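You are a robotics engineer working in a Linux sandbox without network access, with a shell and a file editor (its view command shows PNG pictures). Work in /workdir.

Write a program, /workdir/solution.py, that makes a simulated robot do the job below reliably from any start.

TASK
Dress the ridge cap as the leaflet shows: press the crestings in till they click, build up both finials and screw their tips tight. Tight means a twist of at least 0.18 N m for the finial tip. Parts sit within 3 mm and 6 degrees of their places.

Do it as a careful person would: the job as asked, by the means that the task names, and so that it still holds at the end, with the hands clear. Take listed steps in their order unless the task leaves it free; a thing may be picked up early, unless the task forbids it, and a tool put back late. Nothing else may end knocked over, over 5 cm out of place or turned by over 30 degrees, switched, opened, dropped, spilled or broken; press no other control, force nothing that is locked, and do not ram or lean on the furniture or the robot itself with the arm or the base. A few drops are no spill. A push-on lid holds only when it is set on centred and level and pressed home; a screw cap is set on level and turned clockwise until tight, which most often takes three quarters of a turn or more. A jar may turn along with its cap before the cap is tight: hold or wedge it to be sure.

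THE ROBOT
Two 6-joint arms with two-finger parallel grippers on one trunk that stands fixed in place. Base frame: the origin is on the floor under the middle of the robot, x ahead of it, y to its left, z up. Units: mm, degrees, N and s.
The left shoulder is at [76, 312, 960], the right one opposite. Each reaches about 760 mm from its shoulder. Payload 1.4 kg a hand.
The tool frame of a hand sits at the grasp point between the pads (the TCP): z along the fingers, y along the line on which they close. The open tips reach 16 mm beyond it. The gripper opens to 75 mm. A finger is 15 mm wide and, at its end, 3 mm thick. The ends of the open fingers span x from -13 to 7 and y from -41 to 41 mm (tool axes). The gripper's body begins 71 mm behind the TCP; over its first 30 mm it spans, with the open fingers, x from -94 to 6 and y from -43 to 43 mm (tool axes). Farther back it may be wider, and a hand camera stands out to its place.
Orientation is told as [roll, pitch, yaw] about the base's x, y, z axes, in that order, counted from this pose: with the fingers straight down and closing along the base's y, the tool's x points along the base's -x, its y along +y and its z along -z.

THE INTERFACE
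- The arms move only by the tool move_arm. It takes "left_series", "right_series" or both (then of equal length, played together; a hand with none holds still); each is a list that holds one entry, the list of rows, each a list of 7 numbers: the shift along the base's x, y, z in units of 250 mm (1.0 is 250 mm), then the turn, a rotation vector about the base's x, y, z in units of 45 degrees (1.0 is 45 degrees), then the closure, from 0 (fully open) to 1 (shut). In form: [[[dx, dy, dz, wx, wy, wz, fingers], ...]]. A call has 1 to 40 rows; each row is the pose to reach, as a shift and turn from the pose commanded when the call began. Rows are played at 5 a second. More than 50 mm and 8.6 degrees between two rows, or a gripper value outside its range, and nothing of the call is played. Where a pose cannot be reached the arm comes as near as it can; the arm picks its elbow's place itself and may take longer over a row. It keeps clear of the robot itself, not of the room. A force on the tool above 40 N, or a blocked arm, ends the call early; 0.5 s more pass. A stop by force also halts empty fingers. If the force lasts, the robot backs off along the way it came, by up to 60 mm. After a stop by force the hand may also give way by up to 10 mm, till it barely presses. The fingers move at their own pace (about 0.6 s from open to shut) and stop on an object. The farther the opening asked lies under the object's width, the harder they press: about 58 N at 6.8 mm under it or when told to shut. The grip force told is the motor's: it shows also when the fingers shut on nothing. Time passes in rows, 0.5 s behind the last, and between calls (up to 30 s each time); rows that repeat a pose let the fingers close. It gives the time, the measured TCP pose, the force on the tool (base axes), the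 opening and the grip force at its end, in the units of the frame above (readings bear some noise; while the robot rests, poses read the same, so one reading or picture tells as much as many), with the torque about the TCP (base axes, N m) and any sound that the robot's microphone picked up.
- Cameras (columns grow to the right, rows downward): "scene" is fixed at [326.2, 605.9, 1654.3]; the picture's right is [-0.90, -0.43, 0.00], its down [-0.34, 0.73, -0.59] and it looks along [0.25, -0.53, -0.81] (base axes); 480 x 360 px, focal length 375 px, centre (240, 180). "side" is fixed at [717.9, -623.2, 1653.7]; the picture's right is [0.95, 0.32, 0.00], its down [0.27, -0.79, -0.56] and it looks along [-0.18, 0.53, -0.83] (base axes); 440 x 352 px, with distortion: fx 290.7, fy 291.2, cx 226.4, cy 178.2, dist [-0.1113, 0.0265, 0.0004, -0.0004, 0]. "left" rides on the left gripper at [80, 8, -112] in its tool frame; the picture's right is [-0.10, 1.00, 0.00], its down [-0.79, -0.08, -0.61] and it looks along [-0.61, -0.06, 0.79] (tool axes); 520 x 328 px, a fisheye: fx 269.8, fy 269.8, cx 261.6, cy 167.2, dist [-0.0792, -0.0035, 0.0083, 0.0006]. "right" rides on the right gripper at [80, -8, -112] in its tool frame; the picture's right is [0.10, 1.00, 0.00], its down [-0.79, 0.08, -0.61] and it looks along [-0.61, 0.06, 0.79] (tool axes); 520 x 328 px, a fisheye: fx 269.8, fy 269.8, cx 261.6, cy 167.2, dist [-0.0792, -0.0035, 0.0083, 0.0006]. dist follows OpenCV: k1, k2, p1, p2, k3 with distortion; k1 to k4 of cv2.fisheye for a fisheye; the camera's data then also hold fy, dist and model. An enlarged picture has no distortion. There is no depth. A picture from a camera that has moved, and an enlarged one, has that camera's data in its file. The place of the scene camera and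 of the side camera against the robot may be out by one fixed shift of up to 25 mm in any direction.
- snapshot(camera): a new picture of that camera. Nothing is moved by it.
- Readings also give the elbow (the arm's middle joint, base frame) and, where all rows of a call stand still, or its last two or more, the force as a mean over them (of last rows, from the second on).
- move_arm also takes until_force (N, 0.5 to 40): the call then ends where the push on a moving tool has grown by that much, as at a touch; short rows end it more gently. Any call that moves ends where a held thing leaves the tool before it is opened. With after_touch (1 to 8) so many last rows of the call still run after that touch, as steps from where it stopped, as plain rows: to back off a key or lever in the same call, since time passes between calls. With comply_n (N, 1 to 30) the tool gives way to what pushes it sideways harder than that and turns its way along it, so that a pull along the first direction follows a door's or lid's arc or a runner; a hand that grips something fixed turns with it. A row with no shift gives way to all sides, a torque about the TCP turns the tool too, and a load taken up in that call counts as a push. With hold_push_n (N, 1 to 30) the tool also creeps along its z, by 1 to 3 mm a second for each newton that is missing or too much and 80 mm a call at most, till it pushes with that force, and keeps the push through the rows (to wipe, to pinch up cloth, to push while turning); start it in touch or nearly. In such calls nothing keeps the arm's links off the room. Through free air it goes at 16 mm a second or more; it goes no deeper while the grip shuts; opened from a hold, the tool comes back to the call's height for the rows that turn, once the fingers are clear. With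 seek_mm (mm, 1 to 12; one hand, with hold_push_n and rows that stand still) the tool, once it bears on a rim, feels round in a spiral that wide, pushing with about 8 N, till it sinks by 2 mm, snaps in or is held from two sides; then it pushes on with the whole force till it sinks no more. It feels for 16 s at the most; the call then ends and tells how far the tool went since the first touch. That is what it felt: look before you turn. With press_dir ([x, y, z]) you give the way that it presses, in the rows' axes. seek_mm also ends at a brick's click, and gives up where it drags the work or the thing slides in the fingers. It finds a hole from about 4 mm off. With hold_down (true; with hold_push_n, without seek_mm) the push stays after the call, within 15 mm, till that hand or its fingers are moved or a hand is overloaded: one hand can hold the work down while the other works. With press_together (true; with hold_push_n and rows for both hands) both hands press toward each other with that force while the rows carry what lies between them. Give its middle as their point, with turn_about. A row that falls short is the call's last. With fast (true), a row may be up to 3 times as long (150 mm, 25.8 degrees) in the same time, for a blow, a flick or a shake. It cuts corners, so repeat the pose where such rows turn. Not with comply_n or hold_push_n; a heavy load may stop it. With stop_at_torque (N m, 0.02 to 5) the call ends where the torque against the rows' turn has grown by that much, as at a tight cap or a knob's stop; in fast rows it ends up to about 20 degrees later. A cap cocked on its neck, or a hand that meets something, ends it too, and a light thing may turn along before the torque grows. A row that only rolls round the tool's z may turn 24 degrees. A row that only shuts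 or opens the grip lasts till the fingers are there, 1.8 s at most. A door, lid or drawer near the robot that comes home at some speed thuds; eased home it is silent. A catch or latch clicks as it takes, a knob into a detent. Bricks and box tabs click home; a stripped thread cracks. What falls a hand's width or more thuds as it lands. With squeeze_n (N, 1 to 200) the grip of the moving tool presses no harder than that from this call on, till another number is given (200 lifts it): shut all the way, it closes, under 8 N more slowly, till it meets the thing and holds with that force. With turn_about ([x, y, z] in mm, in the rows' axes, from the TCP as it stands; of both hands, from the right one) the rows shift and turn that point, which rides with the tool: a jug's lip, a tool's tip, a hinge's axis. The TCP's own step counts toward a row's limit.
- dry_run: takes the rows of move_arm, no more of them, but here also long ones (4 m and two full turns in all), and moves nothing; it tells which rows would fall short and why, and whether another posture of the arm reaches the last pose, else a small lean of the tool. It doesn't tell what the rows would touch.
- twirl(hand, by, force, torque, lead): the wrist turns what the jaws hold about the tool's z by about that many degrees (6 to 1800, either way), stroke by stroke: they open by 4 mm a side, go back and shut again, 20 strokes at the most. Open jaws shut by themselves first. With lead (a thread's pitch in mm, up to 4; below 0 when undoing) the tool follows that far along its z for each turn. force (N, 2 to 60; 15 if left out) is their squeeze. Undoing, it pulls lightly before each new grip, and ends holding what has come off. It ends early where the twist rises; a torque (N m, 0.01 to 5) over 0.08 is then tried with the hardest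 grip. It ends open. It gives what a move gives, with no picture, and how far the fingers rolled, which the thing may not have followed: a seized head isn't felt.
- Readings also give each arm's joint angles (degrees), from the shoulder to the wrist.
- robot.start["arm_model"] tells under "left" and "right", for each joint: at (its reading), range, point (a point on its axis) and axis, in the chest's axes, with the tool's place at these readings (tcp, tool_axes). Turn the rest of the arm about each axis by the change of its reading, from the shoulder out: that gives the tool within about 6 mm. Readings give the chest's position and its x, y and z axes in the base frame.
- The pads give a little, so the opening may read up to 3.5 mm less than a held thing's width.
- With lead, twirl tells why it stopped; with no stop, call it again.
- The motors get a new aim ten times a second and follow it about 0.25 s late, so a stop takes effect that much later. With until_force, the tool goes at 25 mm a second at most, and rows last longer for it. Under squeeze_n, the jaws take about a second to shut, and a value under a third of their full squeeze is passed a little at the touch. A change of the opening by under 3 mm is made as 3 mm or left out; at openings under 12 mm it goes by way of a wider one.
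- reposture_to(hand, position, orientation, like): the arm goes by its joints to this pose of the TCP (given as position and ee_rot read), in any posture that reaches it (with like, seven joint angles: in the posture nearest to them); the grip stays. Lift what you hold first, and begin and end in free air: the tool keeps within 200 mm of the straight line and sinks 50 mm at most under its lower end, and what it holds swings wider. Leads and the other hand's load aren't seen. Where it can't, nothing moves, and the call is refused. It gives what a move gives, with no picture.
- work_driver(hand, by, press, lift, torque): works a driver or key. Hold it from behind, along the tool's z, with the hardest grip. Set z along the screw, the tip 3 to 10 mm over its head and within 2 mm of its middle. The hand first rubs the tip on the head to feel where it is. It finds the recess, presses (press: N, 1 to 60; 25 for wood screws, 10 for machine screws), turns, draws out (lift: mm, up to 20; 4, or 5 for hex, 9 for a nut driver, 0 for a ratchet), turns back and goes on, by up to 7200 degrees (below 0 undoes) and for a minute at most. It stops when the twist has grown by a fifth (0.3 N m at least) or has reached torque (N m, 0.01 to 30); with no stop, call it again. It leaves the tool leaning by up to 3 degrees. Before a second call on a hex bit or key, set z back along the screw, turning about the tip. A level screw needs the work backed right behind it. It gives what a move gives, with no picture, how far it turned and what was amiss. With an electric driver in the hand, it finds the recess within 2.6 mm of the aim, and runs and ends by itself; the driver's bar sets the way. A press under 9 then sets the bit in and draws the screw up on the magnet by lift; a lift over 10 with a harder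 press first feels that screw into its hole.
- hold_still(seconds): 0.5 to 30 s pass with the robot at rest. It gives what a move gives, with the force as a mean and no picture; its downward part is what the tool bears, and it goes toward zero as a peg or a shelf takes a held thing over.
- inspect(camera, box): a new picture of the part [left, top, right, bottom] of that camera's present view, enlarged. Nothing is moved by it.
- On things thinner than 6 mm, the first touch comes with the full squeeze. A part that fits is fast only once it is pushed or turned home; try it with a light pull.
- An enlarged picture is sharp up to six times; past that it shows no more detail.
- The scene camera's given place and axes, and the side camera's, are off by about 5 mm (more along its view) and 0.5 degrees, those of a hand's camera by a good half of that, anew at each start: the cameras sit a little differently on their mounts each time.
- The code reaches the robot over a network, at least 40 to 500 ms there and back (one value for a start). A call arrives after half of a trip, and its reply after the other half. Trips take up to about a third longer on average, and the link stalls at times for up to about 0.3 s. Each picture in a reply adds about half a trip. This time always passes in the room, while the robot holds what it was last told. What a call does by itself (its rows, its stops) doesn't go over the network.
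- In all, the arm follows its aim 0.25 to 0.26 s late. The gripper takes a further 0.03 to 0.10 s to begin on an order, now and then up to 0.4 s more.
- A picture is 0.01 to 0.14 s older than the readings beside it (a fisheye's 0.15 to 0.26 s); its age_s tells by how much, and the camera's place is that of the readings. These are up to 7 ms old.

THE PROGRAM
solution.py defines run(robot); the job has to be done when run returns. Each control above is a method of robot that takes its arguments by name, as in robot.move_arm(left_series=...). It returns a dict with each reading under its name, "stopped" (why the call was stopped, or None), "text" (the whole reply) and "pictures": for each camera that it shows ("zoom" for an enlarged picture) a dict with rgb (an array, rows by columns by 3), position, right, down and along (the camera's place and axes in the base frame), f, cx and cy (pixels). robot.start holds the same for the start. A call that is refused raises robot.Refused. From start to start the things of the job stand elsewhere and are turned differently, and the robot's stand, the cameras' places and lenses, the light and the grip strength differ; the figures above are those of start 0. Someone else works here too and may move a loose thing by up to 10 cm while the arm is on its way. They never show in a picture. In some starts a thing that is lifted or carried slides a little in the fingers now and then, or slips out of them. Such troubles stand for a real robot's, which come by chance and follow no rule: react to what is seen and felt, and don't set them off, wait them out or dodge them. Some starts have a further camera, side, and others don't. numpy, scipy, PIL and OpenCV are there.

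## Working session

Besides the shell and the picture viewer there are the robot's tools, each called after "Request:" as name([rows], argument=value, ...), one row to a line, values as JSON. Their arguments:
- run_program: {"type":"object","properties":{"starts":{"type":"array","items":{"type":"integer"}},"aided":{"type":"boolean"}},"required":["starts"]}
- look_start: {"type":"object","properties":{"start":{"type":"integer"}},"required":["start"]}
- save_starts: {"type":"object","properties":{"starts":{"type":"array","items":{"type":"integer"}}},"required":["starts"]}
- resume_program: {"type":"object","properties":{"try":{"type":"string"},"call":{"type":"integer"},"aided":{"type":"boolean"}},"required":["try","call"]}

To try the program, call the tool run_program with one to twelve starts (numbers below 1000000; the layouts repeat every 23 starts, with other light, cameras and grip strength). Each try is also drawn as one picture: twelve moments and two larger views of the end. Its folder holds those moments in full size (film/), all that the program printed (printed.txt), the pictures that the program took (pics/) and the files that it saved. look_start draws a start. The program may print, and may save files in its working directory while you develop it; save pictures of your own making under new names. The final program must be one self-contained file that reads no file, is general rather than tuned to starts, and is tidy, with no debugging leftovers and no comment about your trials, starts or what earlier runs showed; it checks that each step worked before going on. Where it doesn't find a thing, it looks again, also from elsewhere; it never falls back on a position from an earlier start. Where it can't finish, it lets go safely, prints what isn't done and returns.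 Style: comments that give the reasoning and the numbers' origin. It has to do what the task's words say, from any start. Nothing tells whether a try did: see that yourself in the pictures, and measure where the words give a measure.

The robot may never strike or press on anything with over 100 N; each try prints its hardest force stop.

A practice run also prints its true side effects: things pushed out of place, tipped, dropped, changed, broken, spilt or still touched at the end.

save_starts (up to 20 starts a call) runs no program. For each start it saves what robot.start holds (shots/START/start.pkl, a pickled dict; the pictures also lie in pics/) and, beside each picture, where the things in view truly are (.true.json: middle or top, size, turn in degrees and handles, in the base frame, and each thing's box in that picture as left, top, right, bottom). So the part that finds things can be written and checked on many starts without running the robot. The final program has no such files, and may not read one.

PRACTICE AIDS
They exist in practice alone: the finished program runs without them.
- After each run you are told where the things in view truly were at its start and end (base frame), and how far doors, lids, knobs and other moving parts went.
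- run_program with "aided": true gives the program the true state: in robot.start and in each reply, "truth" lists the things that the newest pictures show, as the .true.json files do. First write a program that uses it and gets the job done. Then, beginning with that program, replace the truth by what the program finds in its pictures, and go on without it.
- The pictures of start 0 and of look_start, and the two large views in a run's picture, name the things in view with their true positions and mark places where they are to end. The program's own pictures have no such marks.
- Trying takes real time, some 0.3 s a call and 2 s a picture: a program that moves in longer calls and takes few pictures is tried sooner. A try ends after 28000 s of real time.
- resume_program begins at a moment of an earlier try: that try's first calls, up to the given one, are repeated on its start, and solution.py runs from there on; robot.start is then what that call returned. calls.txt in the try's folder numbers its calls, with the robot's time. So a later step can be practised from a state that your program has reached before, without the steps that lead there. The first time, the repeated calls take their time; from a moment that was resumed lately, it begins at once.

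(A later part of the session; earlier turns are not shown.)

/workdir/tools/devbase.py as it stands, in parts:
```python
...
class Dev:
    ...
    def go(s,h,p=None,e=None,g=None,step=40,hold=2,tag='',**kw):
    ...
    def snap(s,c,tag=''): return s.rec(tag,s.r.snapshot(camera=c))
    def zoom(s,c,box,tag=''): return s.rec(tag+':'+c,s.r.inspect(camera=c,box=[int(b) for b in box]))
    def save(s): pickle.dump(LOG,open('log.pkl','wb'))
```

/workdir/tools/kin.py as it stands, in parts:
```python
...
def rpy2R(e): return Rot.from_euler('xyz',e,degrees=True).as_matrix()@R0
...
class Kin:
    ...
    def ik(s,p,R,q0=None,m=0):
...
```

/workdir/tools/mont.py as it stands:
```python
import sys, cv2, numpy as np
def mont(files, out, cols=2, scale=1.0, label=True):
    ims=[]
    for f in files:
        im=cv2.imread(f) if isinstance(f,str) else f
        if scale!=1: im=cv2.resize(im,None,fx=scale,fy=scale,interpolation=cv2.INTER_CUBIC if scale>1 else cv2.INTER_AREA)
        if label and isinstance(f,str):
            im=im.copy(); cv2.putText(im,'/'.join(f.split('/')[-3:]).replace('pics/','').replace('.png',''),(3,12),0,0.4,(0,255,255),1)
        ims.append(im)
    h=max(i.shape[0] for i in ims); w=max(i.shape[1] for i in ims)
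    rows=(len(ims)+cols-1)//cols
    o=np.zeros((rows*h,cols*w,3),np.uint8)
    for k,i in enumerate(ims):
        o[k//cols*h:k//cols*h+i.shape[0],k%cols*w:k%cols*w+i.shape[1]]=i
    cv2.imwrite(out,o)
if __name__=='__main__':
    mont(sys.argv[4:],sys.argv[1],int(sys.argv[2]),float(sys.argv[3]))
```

View /workdir/v/a.png

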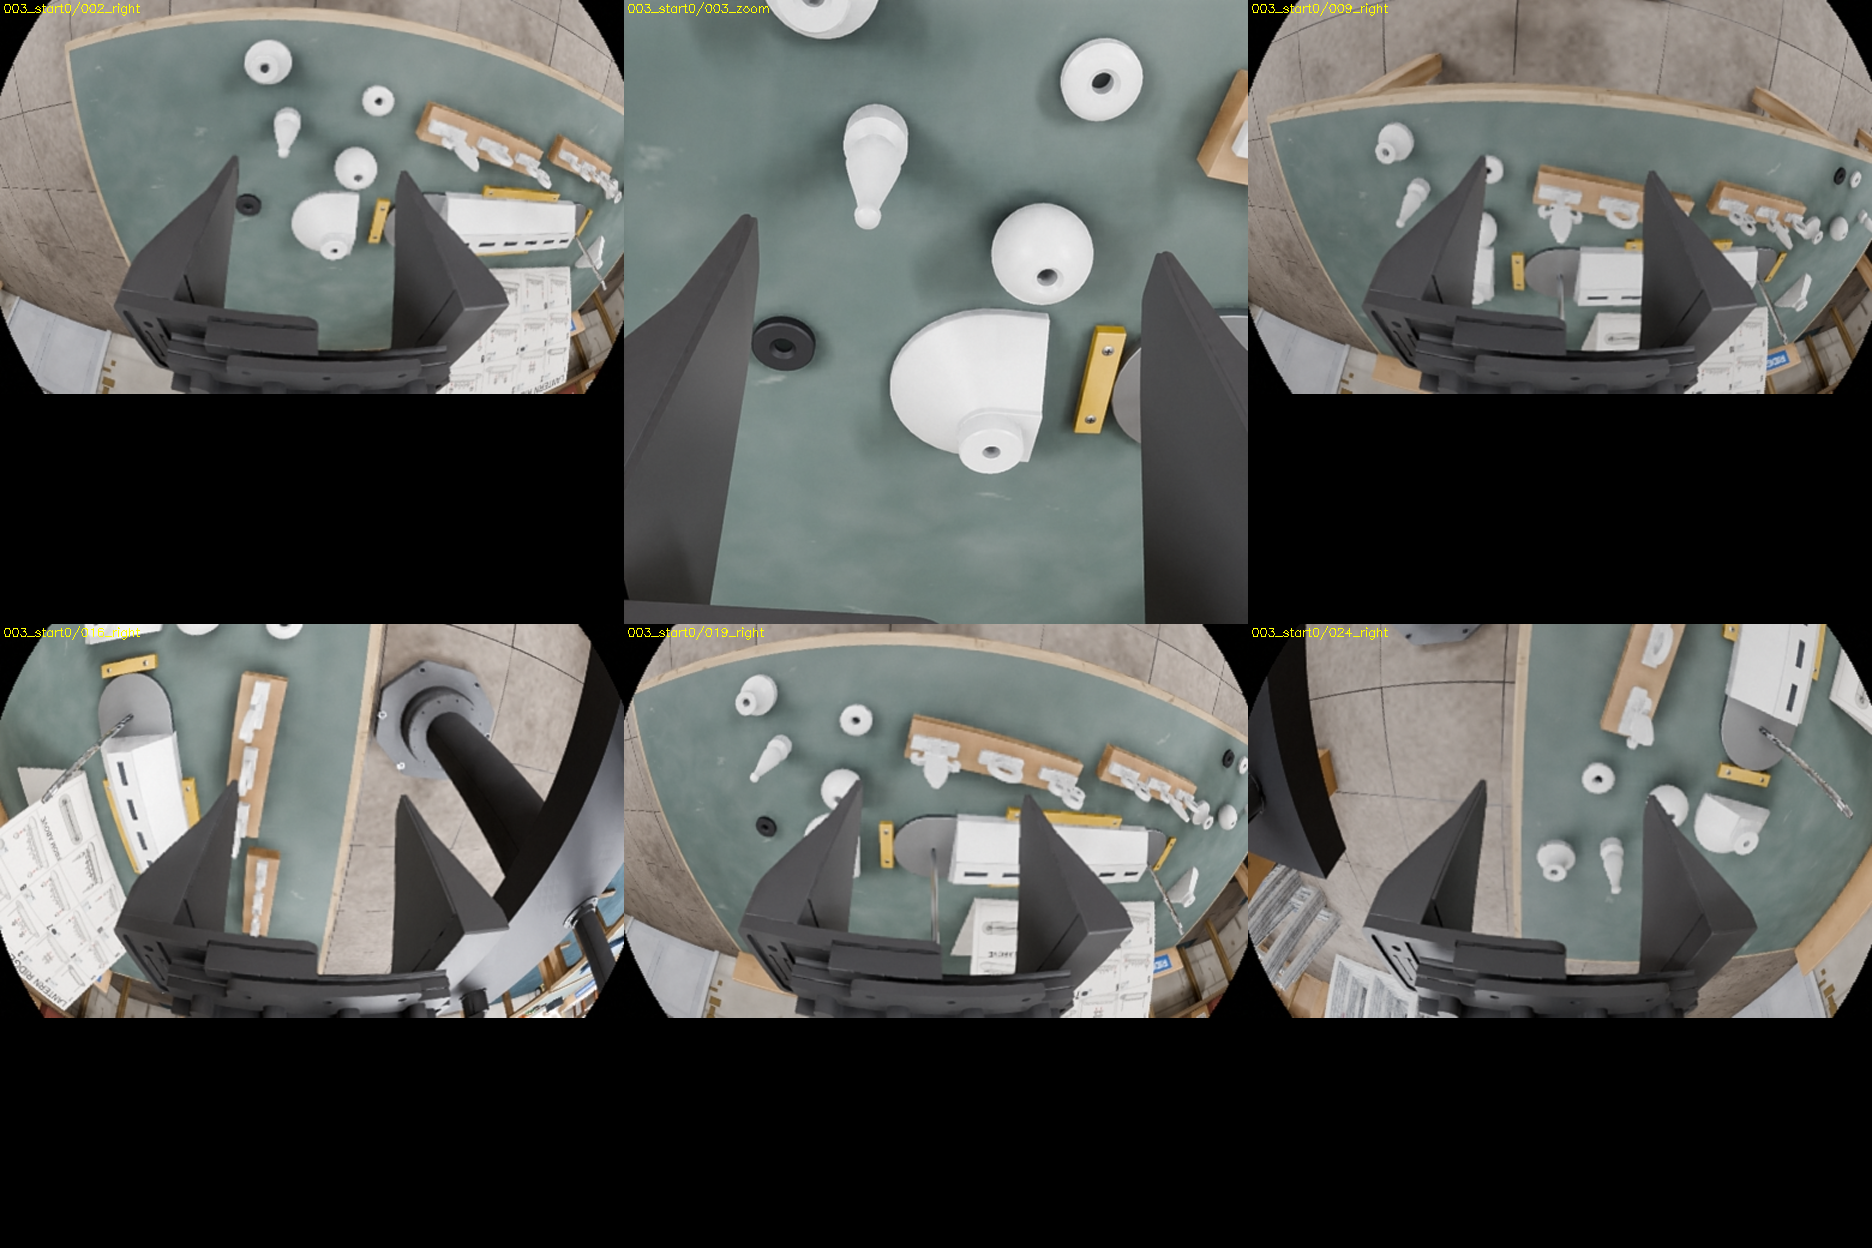

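```bash
cd /workdir; cat > /tmp/a.py <<'EOF'
import json, numpy as np
np.set_printoptions(precision=1,suppress=True,linewidth=200)
def ray(j,u,v):
    c=json.load(open(j)); d=np.array(c['right'])*(u-c['cx'])/c['f']+np.array(c['down'])*(v-c['cy'])/c['f']+np.array(c['along']); return np.array(c['position']),d/np.linalg.norm(d)
def atz(j,u,v,z):
    o,d=ray(j,u,v); return o+d*(z-o[2])/d[2]
def tri(rs):
    A=sum(np.eye(3)-np.outer(d,d) for o,d in rs); b=sum((np.eye(3)-np.outer(d,d))@o for o,d in rs); return np.linalg.solve(A,b)
P='runs/002_start0/pics/'
s=lambda n,u,v,c,r: (P+n+'_zoom.json',(u-576*c)/1.2,(v-432*r)/1.2)
print('rod base L',atz(*s('006',760,320,1,0),744),tri([ray(*s('006',760,320,1,0))]+[ray(*s('011',1487,533,2,1))]))
print('rod top L',tri([ray(*s('006',741,198,1,0)),ray(*s('011',1501,464,2,1))]))
print('rod top R',tri([ray(*s('008',56,508,0,1)),ray(*s('011',1433,686,2,1))]))
print('rod base R',tri([ray(*s('008',52,703,0,1)),ray(*s('011',1422,747,2,1))]))
for a,b in zip([(786,243),(813,201),(839,161),(864,123),(887,86),(909,51)],[(1479,552),(1472,578),(1463,606),(1454,635),(1445,665),(1435,697)]):
    print(tri([ray(*s('006',*a,1,0)),ray(*s('011',*b,2,1))]))
print('globe hole',tri([ray(*s('008',260,614,0,1)),ray(*s('011',1320,792,2,1))]))
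EOF
python3 /tmp/a.py
```

```text
rod base L [674.4 142.8 744. ] [671.4 149.3 756.2]
rod top L [672.6 140.7 913.7]
rod top R [ 676.4 -219.1  913.5]
rod base R [ 676.9 -222.3  754.1]
[673.5  86.4 786.1]
[674.3  36.5 786.1]
[674.2 -14.2 785.3]
[674.  -64.5 785. ]
[ 674.5 -114.4  785.7]
[ 674.7 -164.5  785.8]
globe hole [ 578.1 -329.4  779.9]
```

```bash
cd /workdir; cat > /tmp/a.py <<'EOF'
import sys; sys.path.insert(0,'tools')
from kin import *
np.set_printoptions(precision=1,suppress=True,linewidth=200)
L=pickle.load(open('runs/003_start0/log.pkl','rb')); st=L[0]
k=Kin(st,'right')
for p in ([672,-20,850],[672,-70,850],[672,-170,815],[690,0,850],[672,-225,940],[672,-225,800],[672,-140,940],[460,0,830],[460,-100,790],[460,-240,830],[450,-330,755]):
  for az in (-30,-15,0,15,30,45):
    row=[]
    for lean in (30,35,40,45,50,55,60,65,70,80):
        q,e=k.ik(np.array(p),rpy2R([0,-lean,az]))
        row.append('%3d'%q[2] if e<.5 else '  .')
    print(p,'%3d'%az,' '.join(row))
EOF
python3 /tmp/a.py
cat >> tools/devbase.py <<'EOF'
def proj(c,P):
    d=np.array(P,float)-c['position']; x,y,z=d@c['right'],d@c['down'],d@c['along']
    if c.get('model')=='fisheye':
        r=np.hypot(x,y); t=np.arctan2(r,z); k=c['dist']; td=t*(1+k[0]*t**2+k[1]*t**4+k[2]*t**6+k[3]*t**8); return np.array([c['cx']+c['f']*td*x/r,c['cy']+c['fy']*td*y/r]),np.linalg.norm(d)
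    return np.array([c['cx']+c['f']*x/z,c['cy']+c['f']*y/z]),np.linalg.norm(d)
def look(d,cam,c,P,half,tag=''):
    uv,dist=proj(c,P); r=half*c['f']/dist
    H,W=c['rgb'].shape[:2]
    box=[max(0,uv[0]-r),max(0,uv[1]-r),min(W,uv[0]+r),min(H,uv[1]+r)]
    try: z=d.zoom(cam,box,tag); print(tag,np.round(box),z['text'],z['pictures']['zoom']['rgb'].shape,z['pictures']['zoom']['f'])
    except Exception as e: print(tag,e)
EOF
cat > tools/e1.py <<'EOF'
def run(robot):
    d=Dev(robot); sc=robot.start['pictures']['scene']; sd=robot.start['pictures']['side']
    d.go('right',[400,-330,920],[0,-55,0])
    d.go('right',[400,-330,800],[0,-55,0])
    c=d.snap('right')['pictures']['right']
    look(d,'right',c,[494,-323,746],35,'collar'); look(d,'right',c,[574,-339,762],40,'globe')
    d.go('right',[400,-420,800],[0,-55,0])
    c=d.snap('right')['pictures']['right']
    look(d,'right',c,[459,-441,758],35,'ped'); look(d,'right',c,[540,-425,780],55,'tip')
    d.go('right',[420,-165,850],[0,-55,0])
    d.go('right',[440,-165,815],[0,-55,-9])
    c=d.snap('right')['pictures']['right']
    look(d,'right',c,[525,-167,780],45,'ring')
    d.go('right',[440,-230,815],[0,-55,-9])
    c=d.snap('right')['pictures']['right']
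    look(d,'right',c,[514,-238,795],60,'lily')
    d.go('right',[450,-85,815],[0,-55,-9])
    c=d.snap('right')['pictures']['right']
    look(d,'right',c,[537,-96,783],50,'clover')
    look(d,'scene',sc,[400,-85,850],130,'hand'); look(d,'side',sd,[400,-85,850],130,'hand')
    d.go('right',[450,-200,950],[0,-55,0])
    d.go('right',[610,-225,930],[0,-50,0])
    c=d.snap('right')['pictures']['right']
    look(d,'right',c,[676,-225,900],35,'rod'); look(d,'right',c,[676,-225,780],80,'rodbase'); look(d,'right',c,[676,-150,790],50,'slot')
    look(d,'scene',sc,[550,-225,950],130,'hand'); look(d,'side',sd,[550,-225,950],130,'hand')
    # the hands look at each other
    d.go('right',[450,-200,1000],[0,-55,0])
    d.go('left',[450,250,1000],[0,-55,0])
    d.go('left',[400,50,1000],[0,-55,-80])
    c=d.snap('left')['pictures']['left']
    look(d,'left',c,[400,-200,1040],110,'hand')
    d.go('right',[450,-200,1000],[0,-55,60])
    c=d.snap('left')['pictures']['left']
    look(d,'left',c,[420,-230,1040],110,'hand')
    d.go('right',g=1,hold=5)
    look(d,'left',c,[420,-230,1040],110,'hand')
    c=d.snap('right')['pictures']['right']
    d.zoom('right',[200,110,320,230])
    d.save()
EOF
cat tools/devbase.py tools/e1.py > solution.py
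```

```text
[672, -20, 850] -30   .   .   .   .   .   .   .   .   .  33
[672, -20, 850] -15   .   .   .   .   .   .  29  43  52  62
[672, -20, 850]   0   .   .   .   .   .  41  53  61  67  75
[672, -20, 850]  15   .   .   .   .  37  51  61  68  74  81
[672, -20, 850]  30   .   .   .   .  38  52  62  69  75  82
[672, -20, 850]  45   .   .   .   .  26  45  56  64  70  77
[672, -70, 850] -30   .   .   .   .   .   .   .  34  45  57
[672, -70, 850] -15   .   .   .   .  24  43  54  61  67  75
[672, -70, 850]   0   .   .   .  27  47  58  66  73  78  85
[672, -70, 850]  15   .   .   .  38  53  63  71  78  83  89
[672, -70, 850]  30   .   .   .  37  52  63  71  77  82  89
[672, -70, 850]  45   .   .   .  18  44  55  64  71  76  83
[672, -170, 815] -30   .   .   .  34  48  57  64  69  74  79
[672, -170, 815] -15   .   .  39  53  63  70  77  82  86  90
[672, -170, 815]   0   .  28  48  60  69  77  83  88  92  97
[672, -170, 815]  15   .  31  50  62  71  78  84  89  93  98
[672, -170, 815]  30   .  22  46  58  67  75  81  86  90  95
[672, -170, 815]  45   .   .  32  48  58  66  72  78  82  87
[690, 0, 850] -30   .   .   .   .   .   .   .   .   .   .
[690, 0, 850] -15   .   .   .   .   .   .   .   .  25  45
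[690, 0, 850]   0   .   .   .   .   .   .  29  44  53  63
[690, 0, 850]  15   .   .   .   .   .  26  45  55  62  71
[690, 0, 850]  30   .   .   .   .   .  30  46  56  63  72
[690, 0, 850]  45   .   .   .   .   .   .  38  50  57  67
[672, -225, 940] -30   .   .   .   .  38  52  62  70  76  86
[672, -225, 940] -15   .   .   .  40  54  65  74  81  87  96
[672, -225, 940]   0   .   .  23  48  60  70  79  86  91 100
[672, -225, 940]  15   .   .  23  47  60  70  78  85  91 100
[672, -225, 940]  30   .   .   .  39  54  64  73  80  86  95
[672, -225, 940]  45   .   .   .   .  36  50  61  69  75  85
[672, -225, 800] -30   .   .  38  51  60  67  73  78  82  86
[672, -225, 800] -15   .  36  52  62  71  77  83  88  91  95
[672, -225, 800]   0   .  43  57  67  75  82  87  92  95 100
[672, -225, 800]  15   .  42  56  67  75  82  87  92  95  99
[672, -225, 800]  30   .  35  51  62  70  77  83  87  91  95
[672, -225, 800]  45   .   .  37  50  59  66  72  77  81  85
[672, -140, 940] -30   .   .   .   .   .   .  39  51  60  73
[672, -140, 940] -15   .   .   .   .  34  50  61  69  76  86
[672, -140, 940]   0   .   .   .  28  49  61  70  78  84  93
[672, -140, 940]  15   .   .   .  35  52  64  73  80  86  95
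[672, -140, 940]  30   .   .   .  28  48  60  70  77  84  93
[672, -140, 940]  45   .   .   .   .  33  49  60  69  75  85
[460, 0, 830] -30  65  69  71  74  76  78  80  82  84  89
[460, 0, 830] -15  75  80  84  89  93  97 100 104 107 112
[460, 0, 830]   0  81  88  94  99 104 108 112 116 119 123
[460, 0, 830]  15  86  93  99 105 110 115 120 123 126 130
[460, 0, 830]  30  88  95 102 108 114 119 123 127 130 134
[460, 0, 830]  45  88  95 102 108 114 119 123 127 130 134
[460, -100, 790] -30  95  98 101 104 107 109 111 114 116 120
[460, -100, 790] -15 101 106 110 114 118 121 124 127 129 131
[460, -100, 790]   0 105 111 116 121 125 129 132 135 137 139
[460, -100, 790]  15 107 113 119 124 129 133 137 139 141   .
[460, -100, 790]  30 108 114 120 125 130 134 137 140 142   .
[460, -100, 790]  45 106 112 118 123 127 132 135 138 140   .
[460, -240, 830] -30 111 116 120 125 129 132 136 139 142 145
[460, -240, 830] -15 115 120 126 130 135 139 143 147 149 152
[460, -240, 830]   0 117 123 128 133 138 143 147 151 153   .
[460, -240, 830]  15 117 123 128 134 139 143 147 151 154   .
[460, -240, 830]  30 115 121 126 131 136 140 144 147 150   .
[460, -240, 830]  45 112 117 121 126 130 134 137 140 143 146
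[450, -330, 755] -30 123 127 132 136 140 143 145 147 148   .
[450, -330, 755] -15 124 130 135 139 143 147 149 151   .   .
[450, -330, 755]   0 125 130 135 140 144 147 150 152   .   .
[450, -330, 755]  15 124 129 133 138 141 145 147 149 150   .
[450, -330, 755]  30 121 125 129 133 136 139 142 143 144   .
[450, -330, 755]  45 116 120 123 125 128 130 132 134 135 136
```

Request:
run_program(starts=[0], aided=true)

```text
start 0: the program ran to its end; ended at 39 s after 41 calls; force stops 0; side effects: none; picture: runs/004_start0/film.png
truly, at the start (base frame, mm): end hood middle [773.0, 346.0, 767.0], turned 68.0 degrees; weather washer middle [454.0, 254.0, 744.0], turned 76.0 degrees; finial pedestal middle [571.0, 234.0, 758.0], turned 84.0 degrees; finial globe middle [560.0, 321.0, 762.0], turned 56.0 degrees; finial collar middle [453.0, 318.0, 746.0], turned 77.0 degrees; end hood middle [676.0, -370.0, 767.0], turned -94.0 degrees; weather washer middle [650.0, -468.0, 744.0], turned -98.0 degrees; finial pedestal middle [459.0, -441.0, 758.0], turned -117.0 degrees; finial globe middle [574.0, -339.0, 762.0], turned -76.0 degrees; finial collar middle [494.0, -323.0, 746.0], turned -77.0 degrees; lily cresting middle [527.0, 68.0, 793.0], turned -97.0 degrees; clover cresting middle [518.0, -4.0, 783.0], turned -97.0 degrees; ring cresting middle [536.0, 139.0, 774.0], turned -97.0 degrees; finial tip middle [538.0, 441.0, 779.0], turned -117.0 degrees; lily cresting middle [514.0, -238.0, 793.0], turned -99.0 degrees; clover cresting middle [537.0, -96.0, 783.0], turned -99.0 degrees
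truly, at the end (base frame, mm): end hood middle [773.0, 346.0, 767.0], turned 68.0 degrees; weather washer middle [454.0, 254.0, 744.0], turned 76.0 degrees; finial pedestal middle [571.0, 234.0, 758.0], turned 84.0 degrees; finial globe middle [560.0, 321.0, 762.0], turned 56.0 degrees; finial collar middle [453.0, 318.0, 746.0], turned 77.0 degrees; end hood middle [676.0, -370.0, 767.0], turned -94.0 degrees; weather washer middle [650.0, -468.0, 744.0], turned -98.0 degrees; finial pedestal middle [459.0, -441.0, 758.0], turned -117.0 degrees; finial globe middle [574.0, -339.0, 762.0], turned -76.0 degrees; finial collar middle [494.0, -323.0, 746.0], turned -77.0 degrees; lily cresting middle [527.0, 68.0, 793.0], turned -97.0 degrees; clover cresting middle [518.0, -4.0, 783.0], turned -97.0 degrees; ring cresting middle [536.0, 139.0, 774.0], turned -97.0 degrees; finial tip middle [538.0, 441.0, 779.0], turned -117.0 degrees; lily cresting middle [514.0, -238.0, 793.0], turned -99.0 degrees; clover cresting middle [537.0, -96.0, 783.0], turned -99.0 degrees
one [] 1.4
clover [200.  53. 318. 171.] 3.97 times; it has an f, cx and cy of its own (520, 520, 3) 1070.7
hand [276. 113. 368. 204.] 3.91 times; it has an f, cx and cy of its own (360, 480, 3) 1466.5
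hand [153. 124. 227. 198.] 4.70 times; it has an f, cx and cy of its own (351, 440, 3) 1365.3
 right cmd [ 450. -200.  950.] [0, -55, 0] -> [454.4, -198.2, 947.0] [0.8, -55.6, -1.7] F [0.4, 1.0, -0.4] T [0.02, -0.05, -0.04] w 74.9 0.1 q [20.0, -2.1, 0.0, 129.9, -1.6, 106.9, 12.6] t 19.8 stop None [] 1.4
 right cmd [ 610. -225.  930.] [0, -50, 0] -> [607.5, -223.8, 934.6] [0.7, -51.4, -1.2] F [-4.1, -0.9, 0.3] T [0.04, 0.03, -0.04] w 74.9 0.0 q [9.7, 29.9, 0.0, 89.9, 9.3, 97.8, 6.9] t 21.9 stop None [] 1.3
rod [214.  72. 304. 162.] 5.31 times; it has an f, cx and cy of its own (520, 520, 3) 1433.8
rodbase [186.   0. 351.  80.] 2.48 times; it has an f, cx and cy of its own (520, 520, 3) 668.5
slot [295.   0. 396.  67.] 3.39 times; it has an f, cx and cy of its own (520, 520, 3) 915.2
hand [249.  41. 337. 128.] 4.09 times; it has an f, cx and cy of its own (360, 480, 3) 1533.2
hand [170. 144. 261. 236.] 3.83 times; it has an f, cx and cy of its own (351, 440, 3) 1114.4
 right cmd [ 450. -200. 1000.] [0, -55, 0] -> [456.0, -199.0, 1004.2] [0.4, -56.1, 0.4] F [1.0, 0.4, 1.1] T [-0.01, -0.02, 0.03] w 74.9 0.1 q [19.3, -6.3, 0.0, 120.6, 11.1, 105.2, 10.8] t 25.9 stop None [] 1.4
 left cmd [ 450.  250. 1000.] [0, -55, 0] -> [448.9, 248.6, 1009.2] [-0.1, -55.4, -0.9] F [0.9, 0.8, 1.7] T [0.04, 0.04, -0.08] w 74.9 0.2 q [10.1, -10.6, 0.0, 122.9, 12.7, 97.5, 5.3] t 28.6 stop None [] 1.7
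 left cmd [ 400.   50. 1000.] [0, -55, -80] -> [399.9, 56.4, 997.8] [0.7, -54.8, -78.7] F [-2.4, 1.5, -1.2] T [0.02, -0.01, 0.04] w 74.9 0.1 q [23.2, 6.0, 0.0, 105.9, 28.8, 48.2, -39.6] t 31.7 stop None [] 2.1
hand [163. 112. 313. 262.] 3.12 times; it has an f, cx and cy of its own (520, 520, 3) 842.7
 right cmd [ 450. -200. 1000.] [0, -55, 60] -> [447.7, -199.6, 998.7] [-0.4, -54.3, 59.4] F [-1.9, 0.6, 0.1] T [-0.01, -0.05, -0.03] w 74.9 0.0 q [1.1, 3.7, 0.0, 107.6, 32.1, 46.6, -43.0] t 35.1 stop None [] 1.8
hand [180. 114. 319. 253.] 3.46 times; it has an f, cx and cy of its own (520, 520, 3) 934.2
 right cmd [ 450. -200. 1000.]  -> [447.7, -199.3, 999.2] [-0.6, -54.5, 59.9] F [-1.3, 0.5, -0.2] T [-0.05, 0.0, -0.03] w 0.0 44.8 q [1.1, 3.7, 0.0, 107.5, 32.2, 46.3, -43.3] t 38.2 stop None [] 1.5
hand [180. 114. 319. 253.] 3.46 times; it has an f, cx and cy of its own (520, 520, 3) 934.2
```

```bash
cd /workdir; P=runs/004_start0/pics; ls $P/*.png | tr '\n' ' '; Z=($(ls $P/*zoom.png)); python3 tools/mont.py v/a.png 4 0.95 ${Z[@]:0:7} ${Z[@]:9:3} ${Z[17]};  python3 tools/mont.py v/b.png 4 0.95 ${Z[@]:7:2} ${Z[@]:12:5}
```

```text
runs/004_start0/pics/000_left.png runs/004_start0/pics/000_right.png runs/004_start0/pics/000_scene.png runs/004_start0/pics/000_side.png runs/004_start0/pics/003_right.png runs/004_start0/pics/004_zoom.png runs/004_start0/pics/005_zoom.png runs/004_start0/pics/008_right.png runs/004_start0/pics/009_zoom.png runs/004_start0/pics/010_zoom.png runs/004_start0/pics/013_right.png runs/004_start0/pics/015_zoom.png runs/004_start0/pics/017_right.png runs/004_start0/pics/018_zoom.png runs/004_start0/pics/020_right.png runs/004_start0/pics/021_zoom.png runs/004_start0/pics/022_zoom.png runs/004_start0/pics/024_zoom.png runs/004_start0/pics/027_right.png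 runs/004_start0/pics/028_zoom.png runs/004_start0/pics/030_zoom.png runs/004_start0/pics/031_zoom.png runs/004_start0/pics/032_zoom.png runs/004_start0/pics/033_zoom.png runs/004_start0/pics/038_left.png runs/004_start0/pics/039_zoom.png runs/004_start0/pics/042_left.png runs/004_start0/pics/043_zoom.png runs/004_start0/pics/045_zoom.png runs/004_start0/pics/046_right.png runs/004_start0/pics/047_zoom.png 
```

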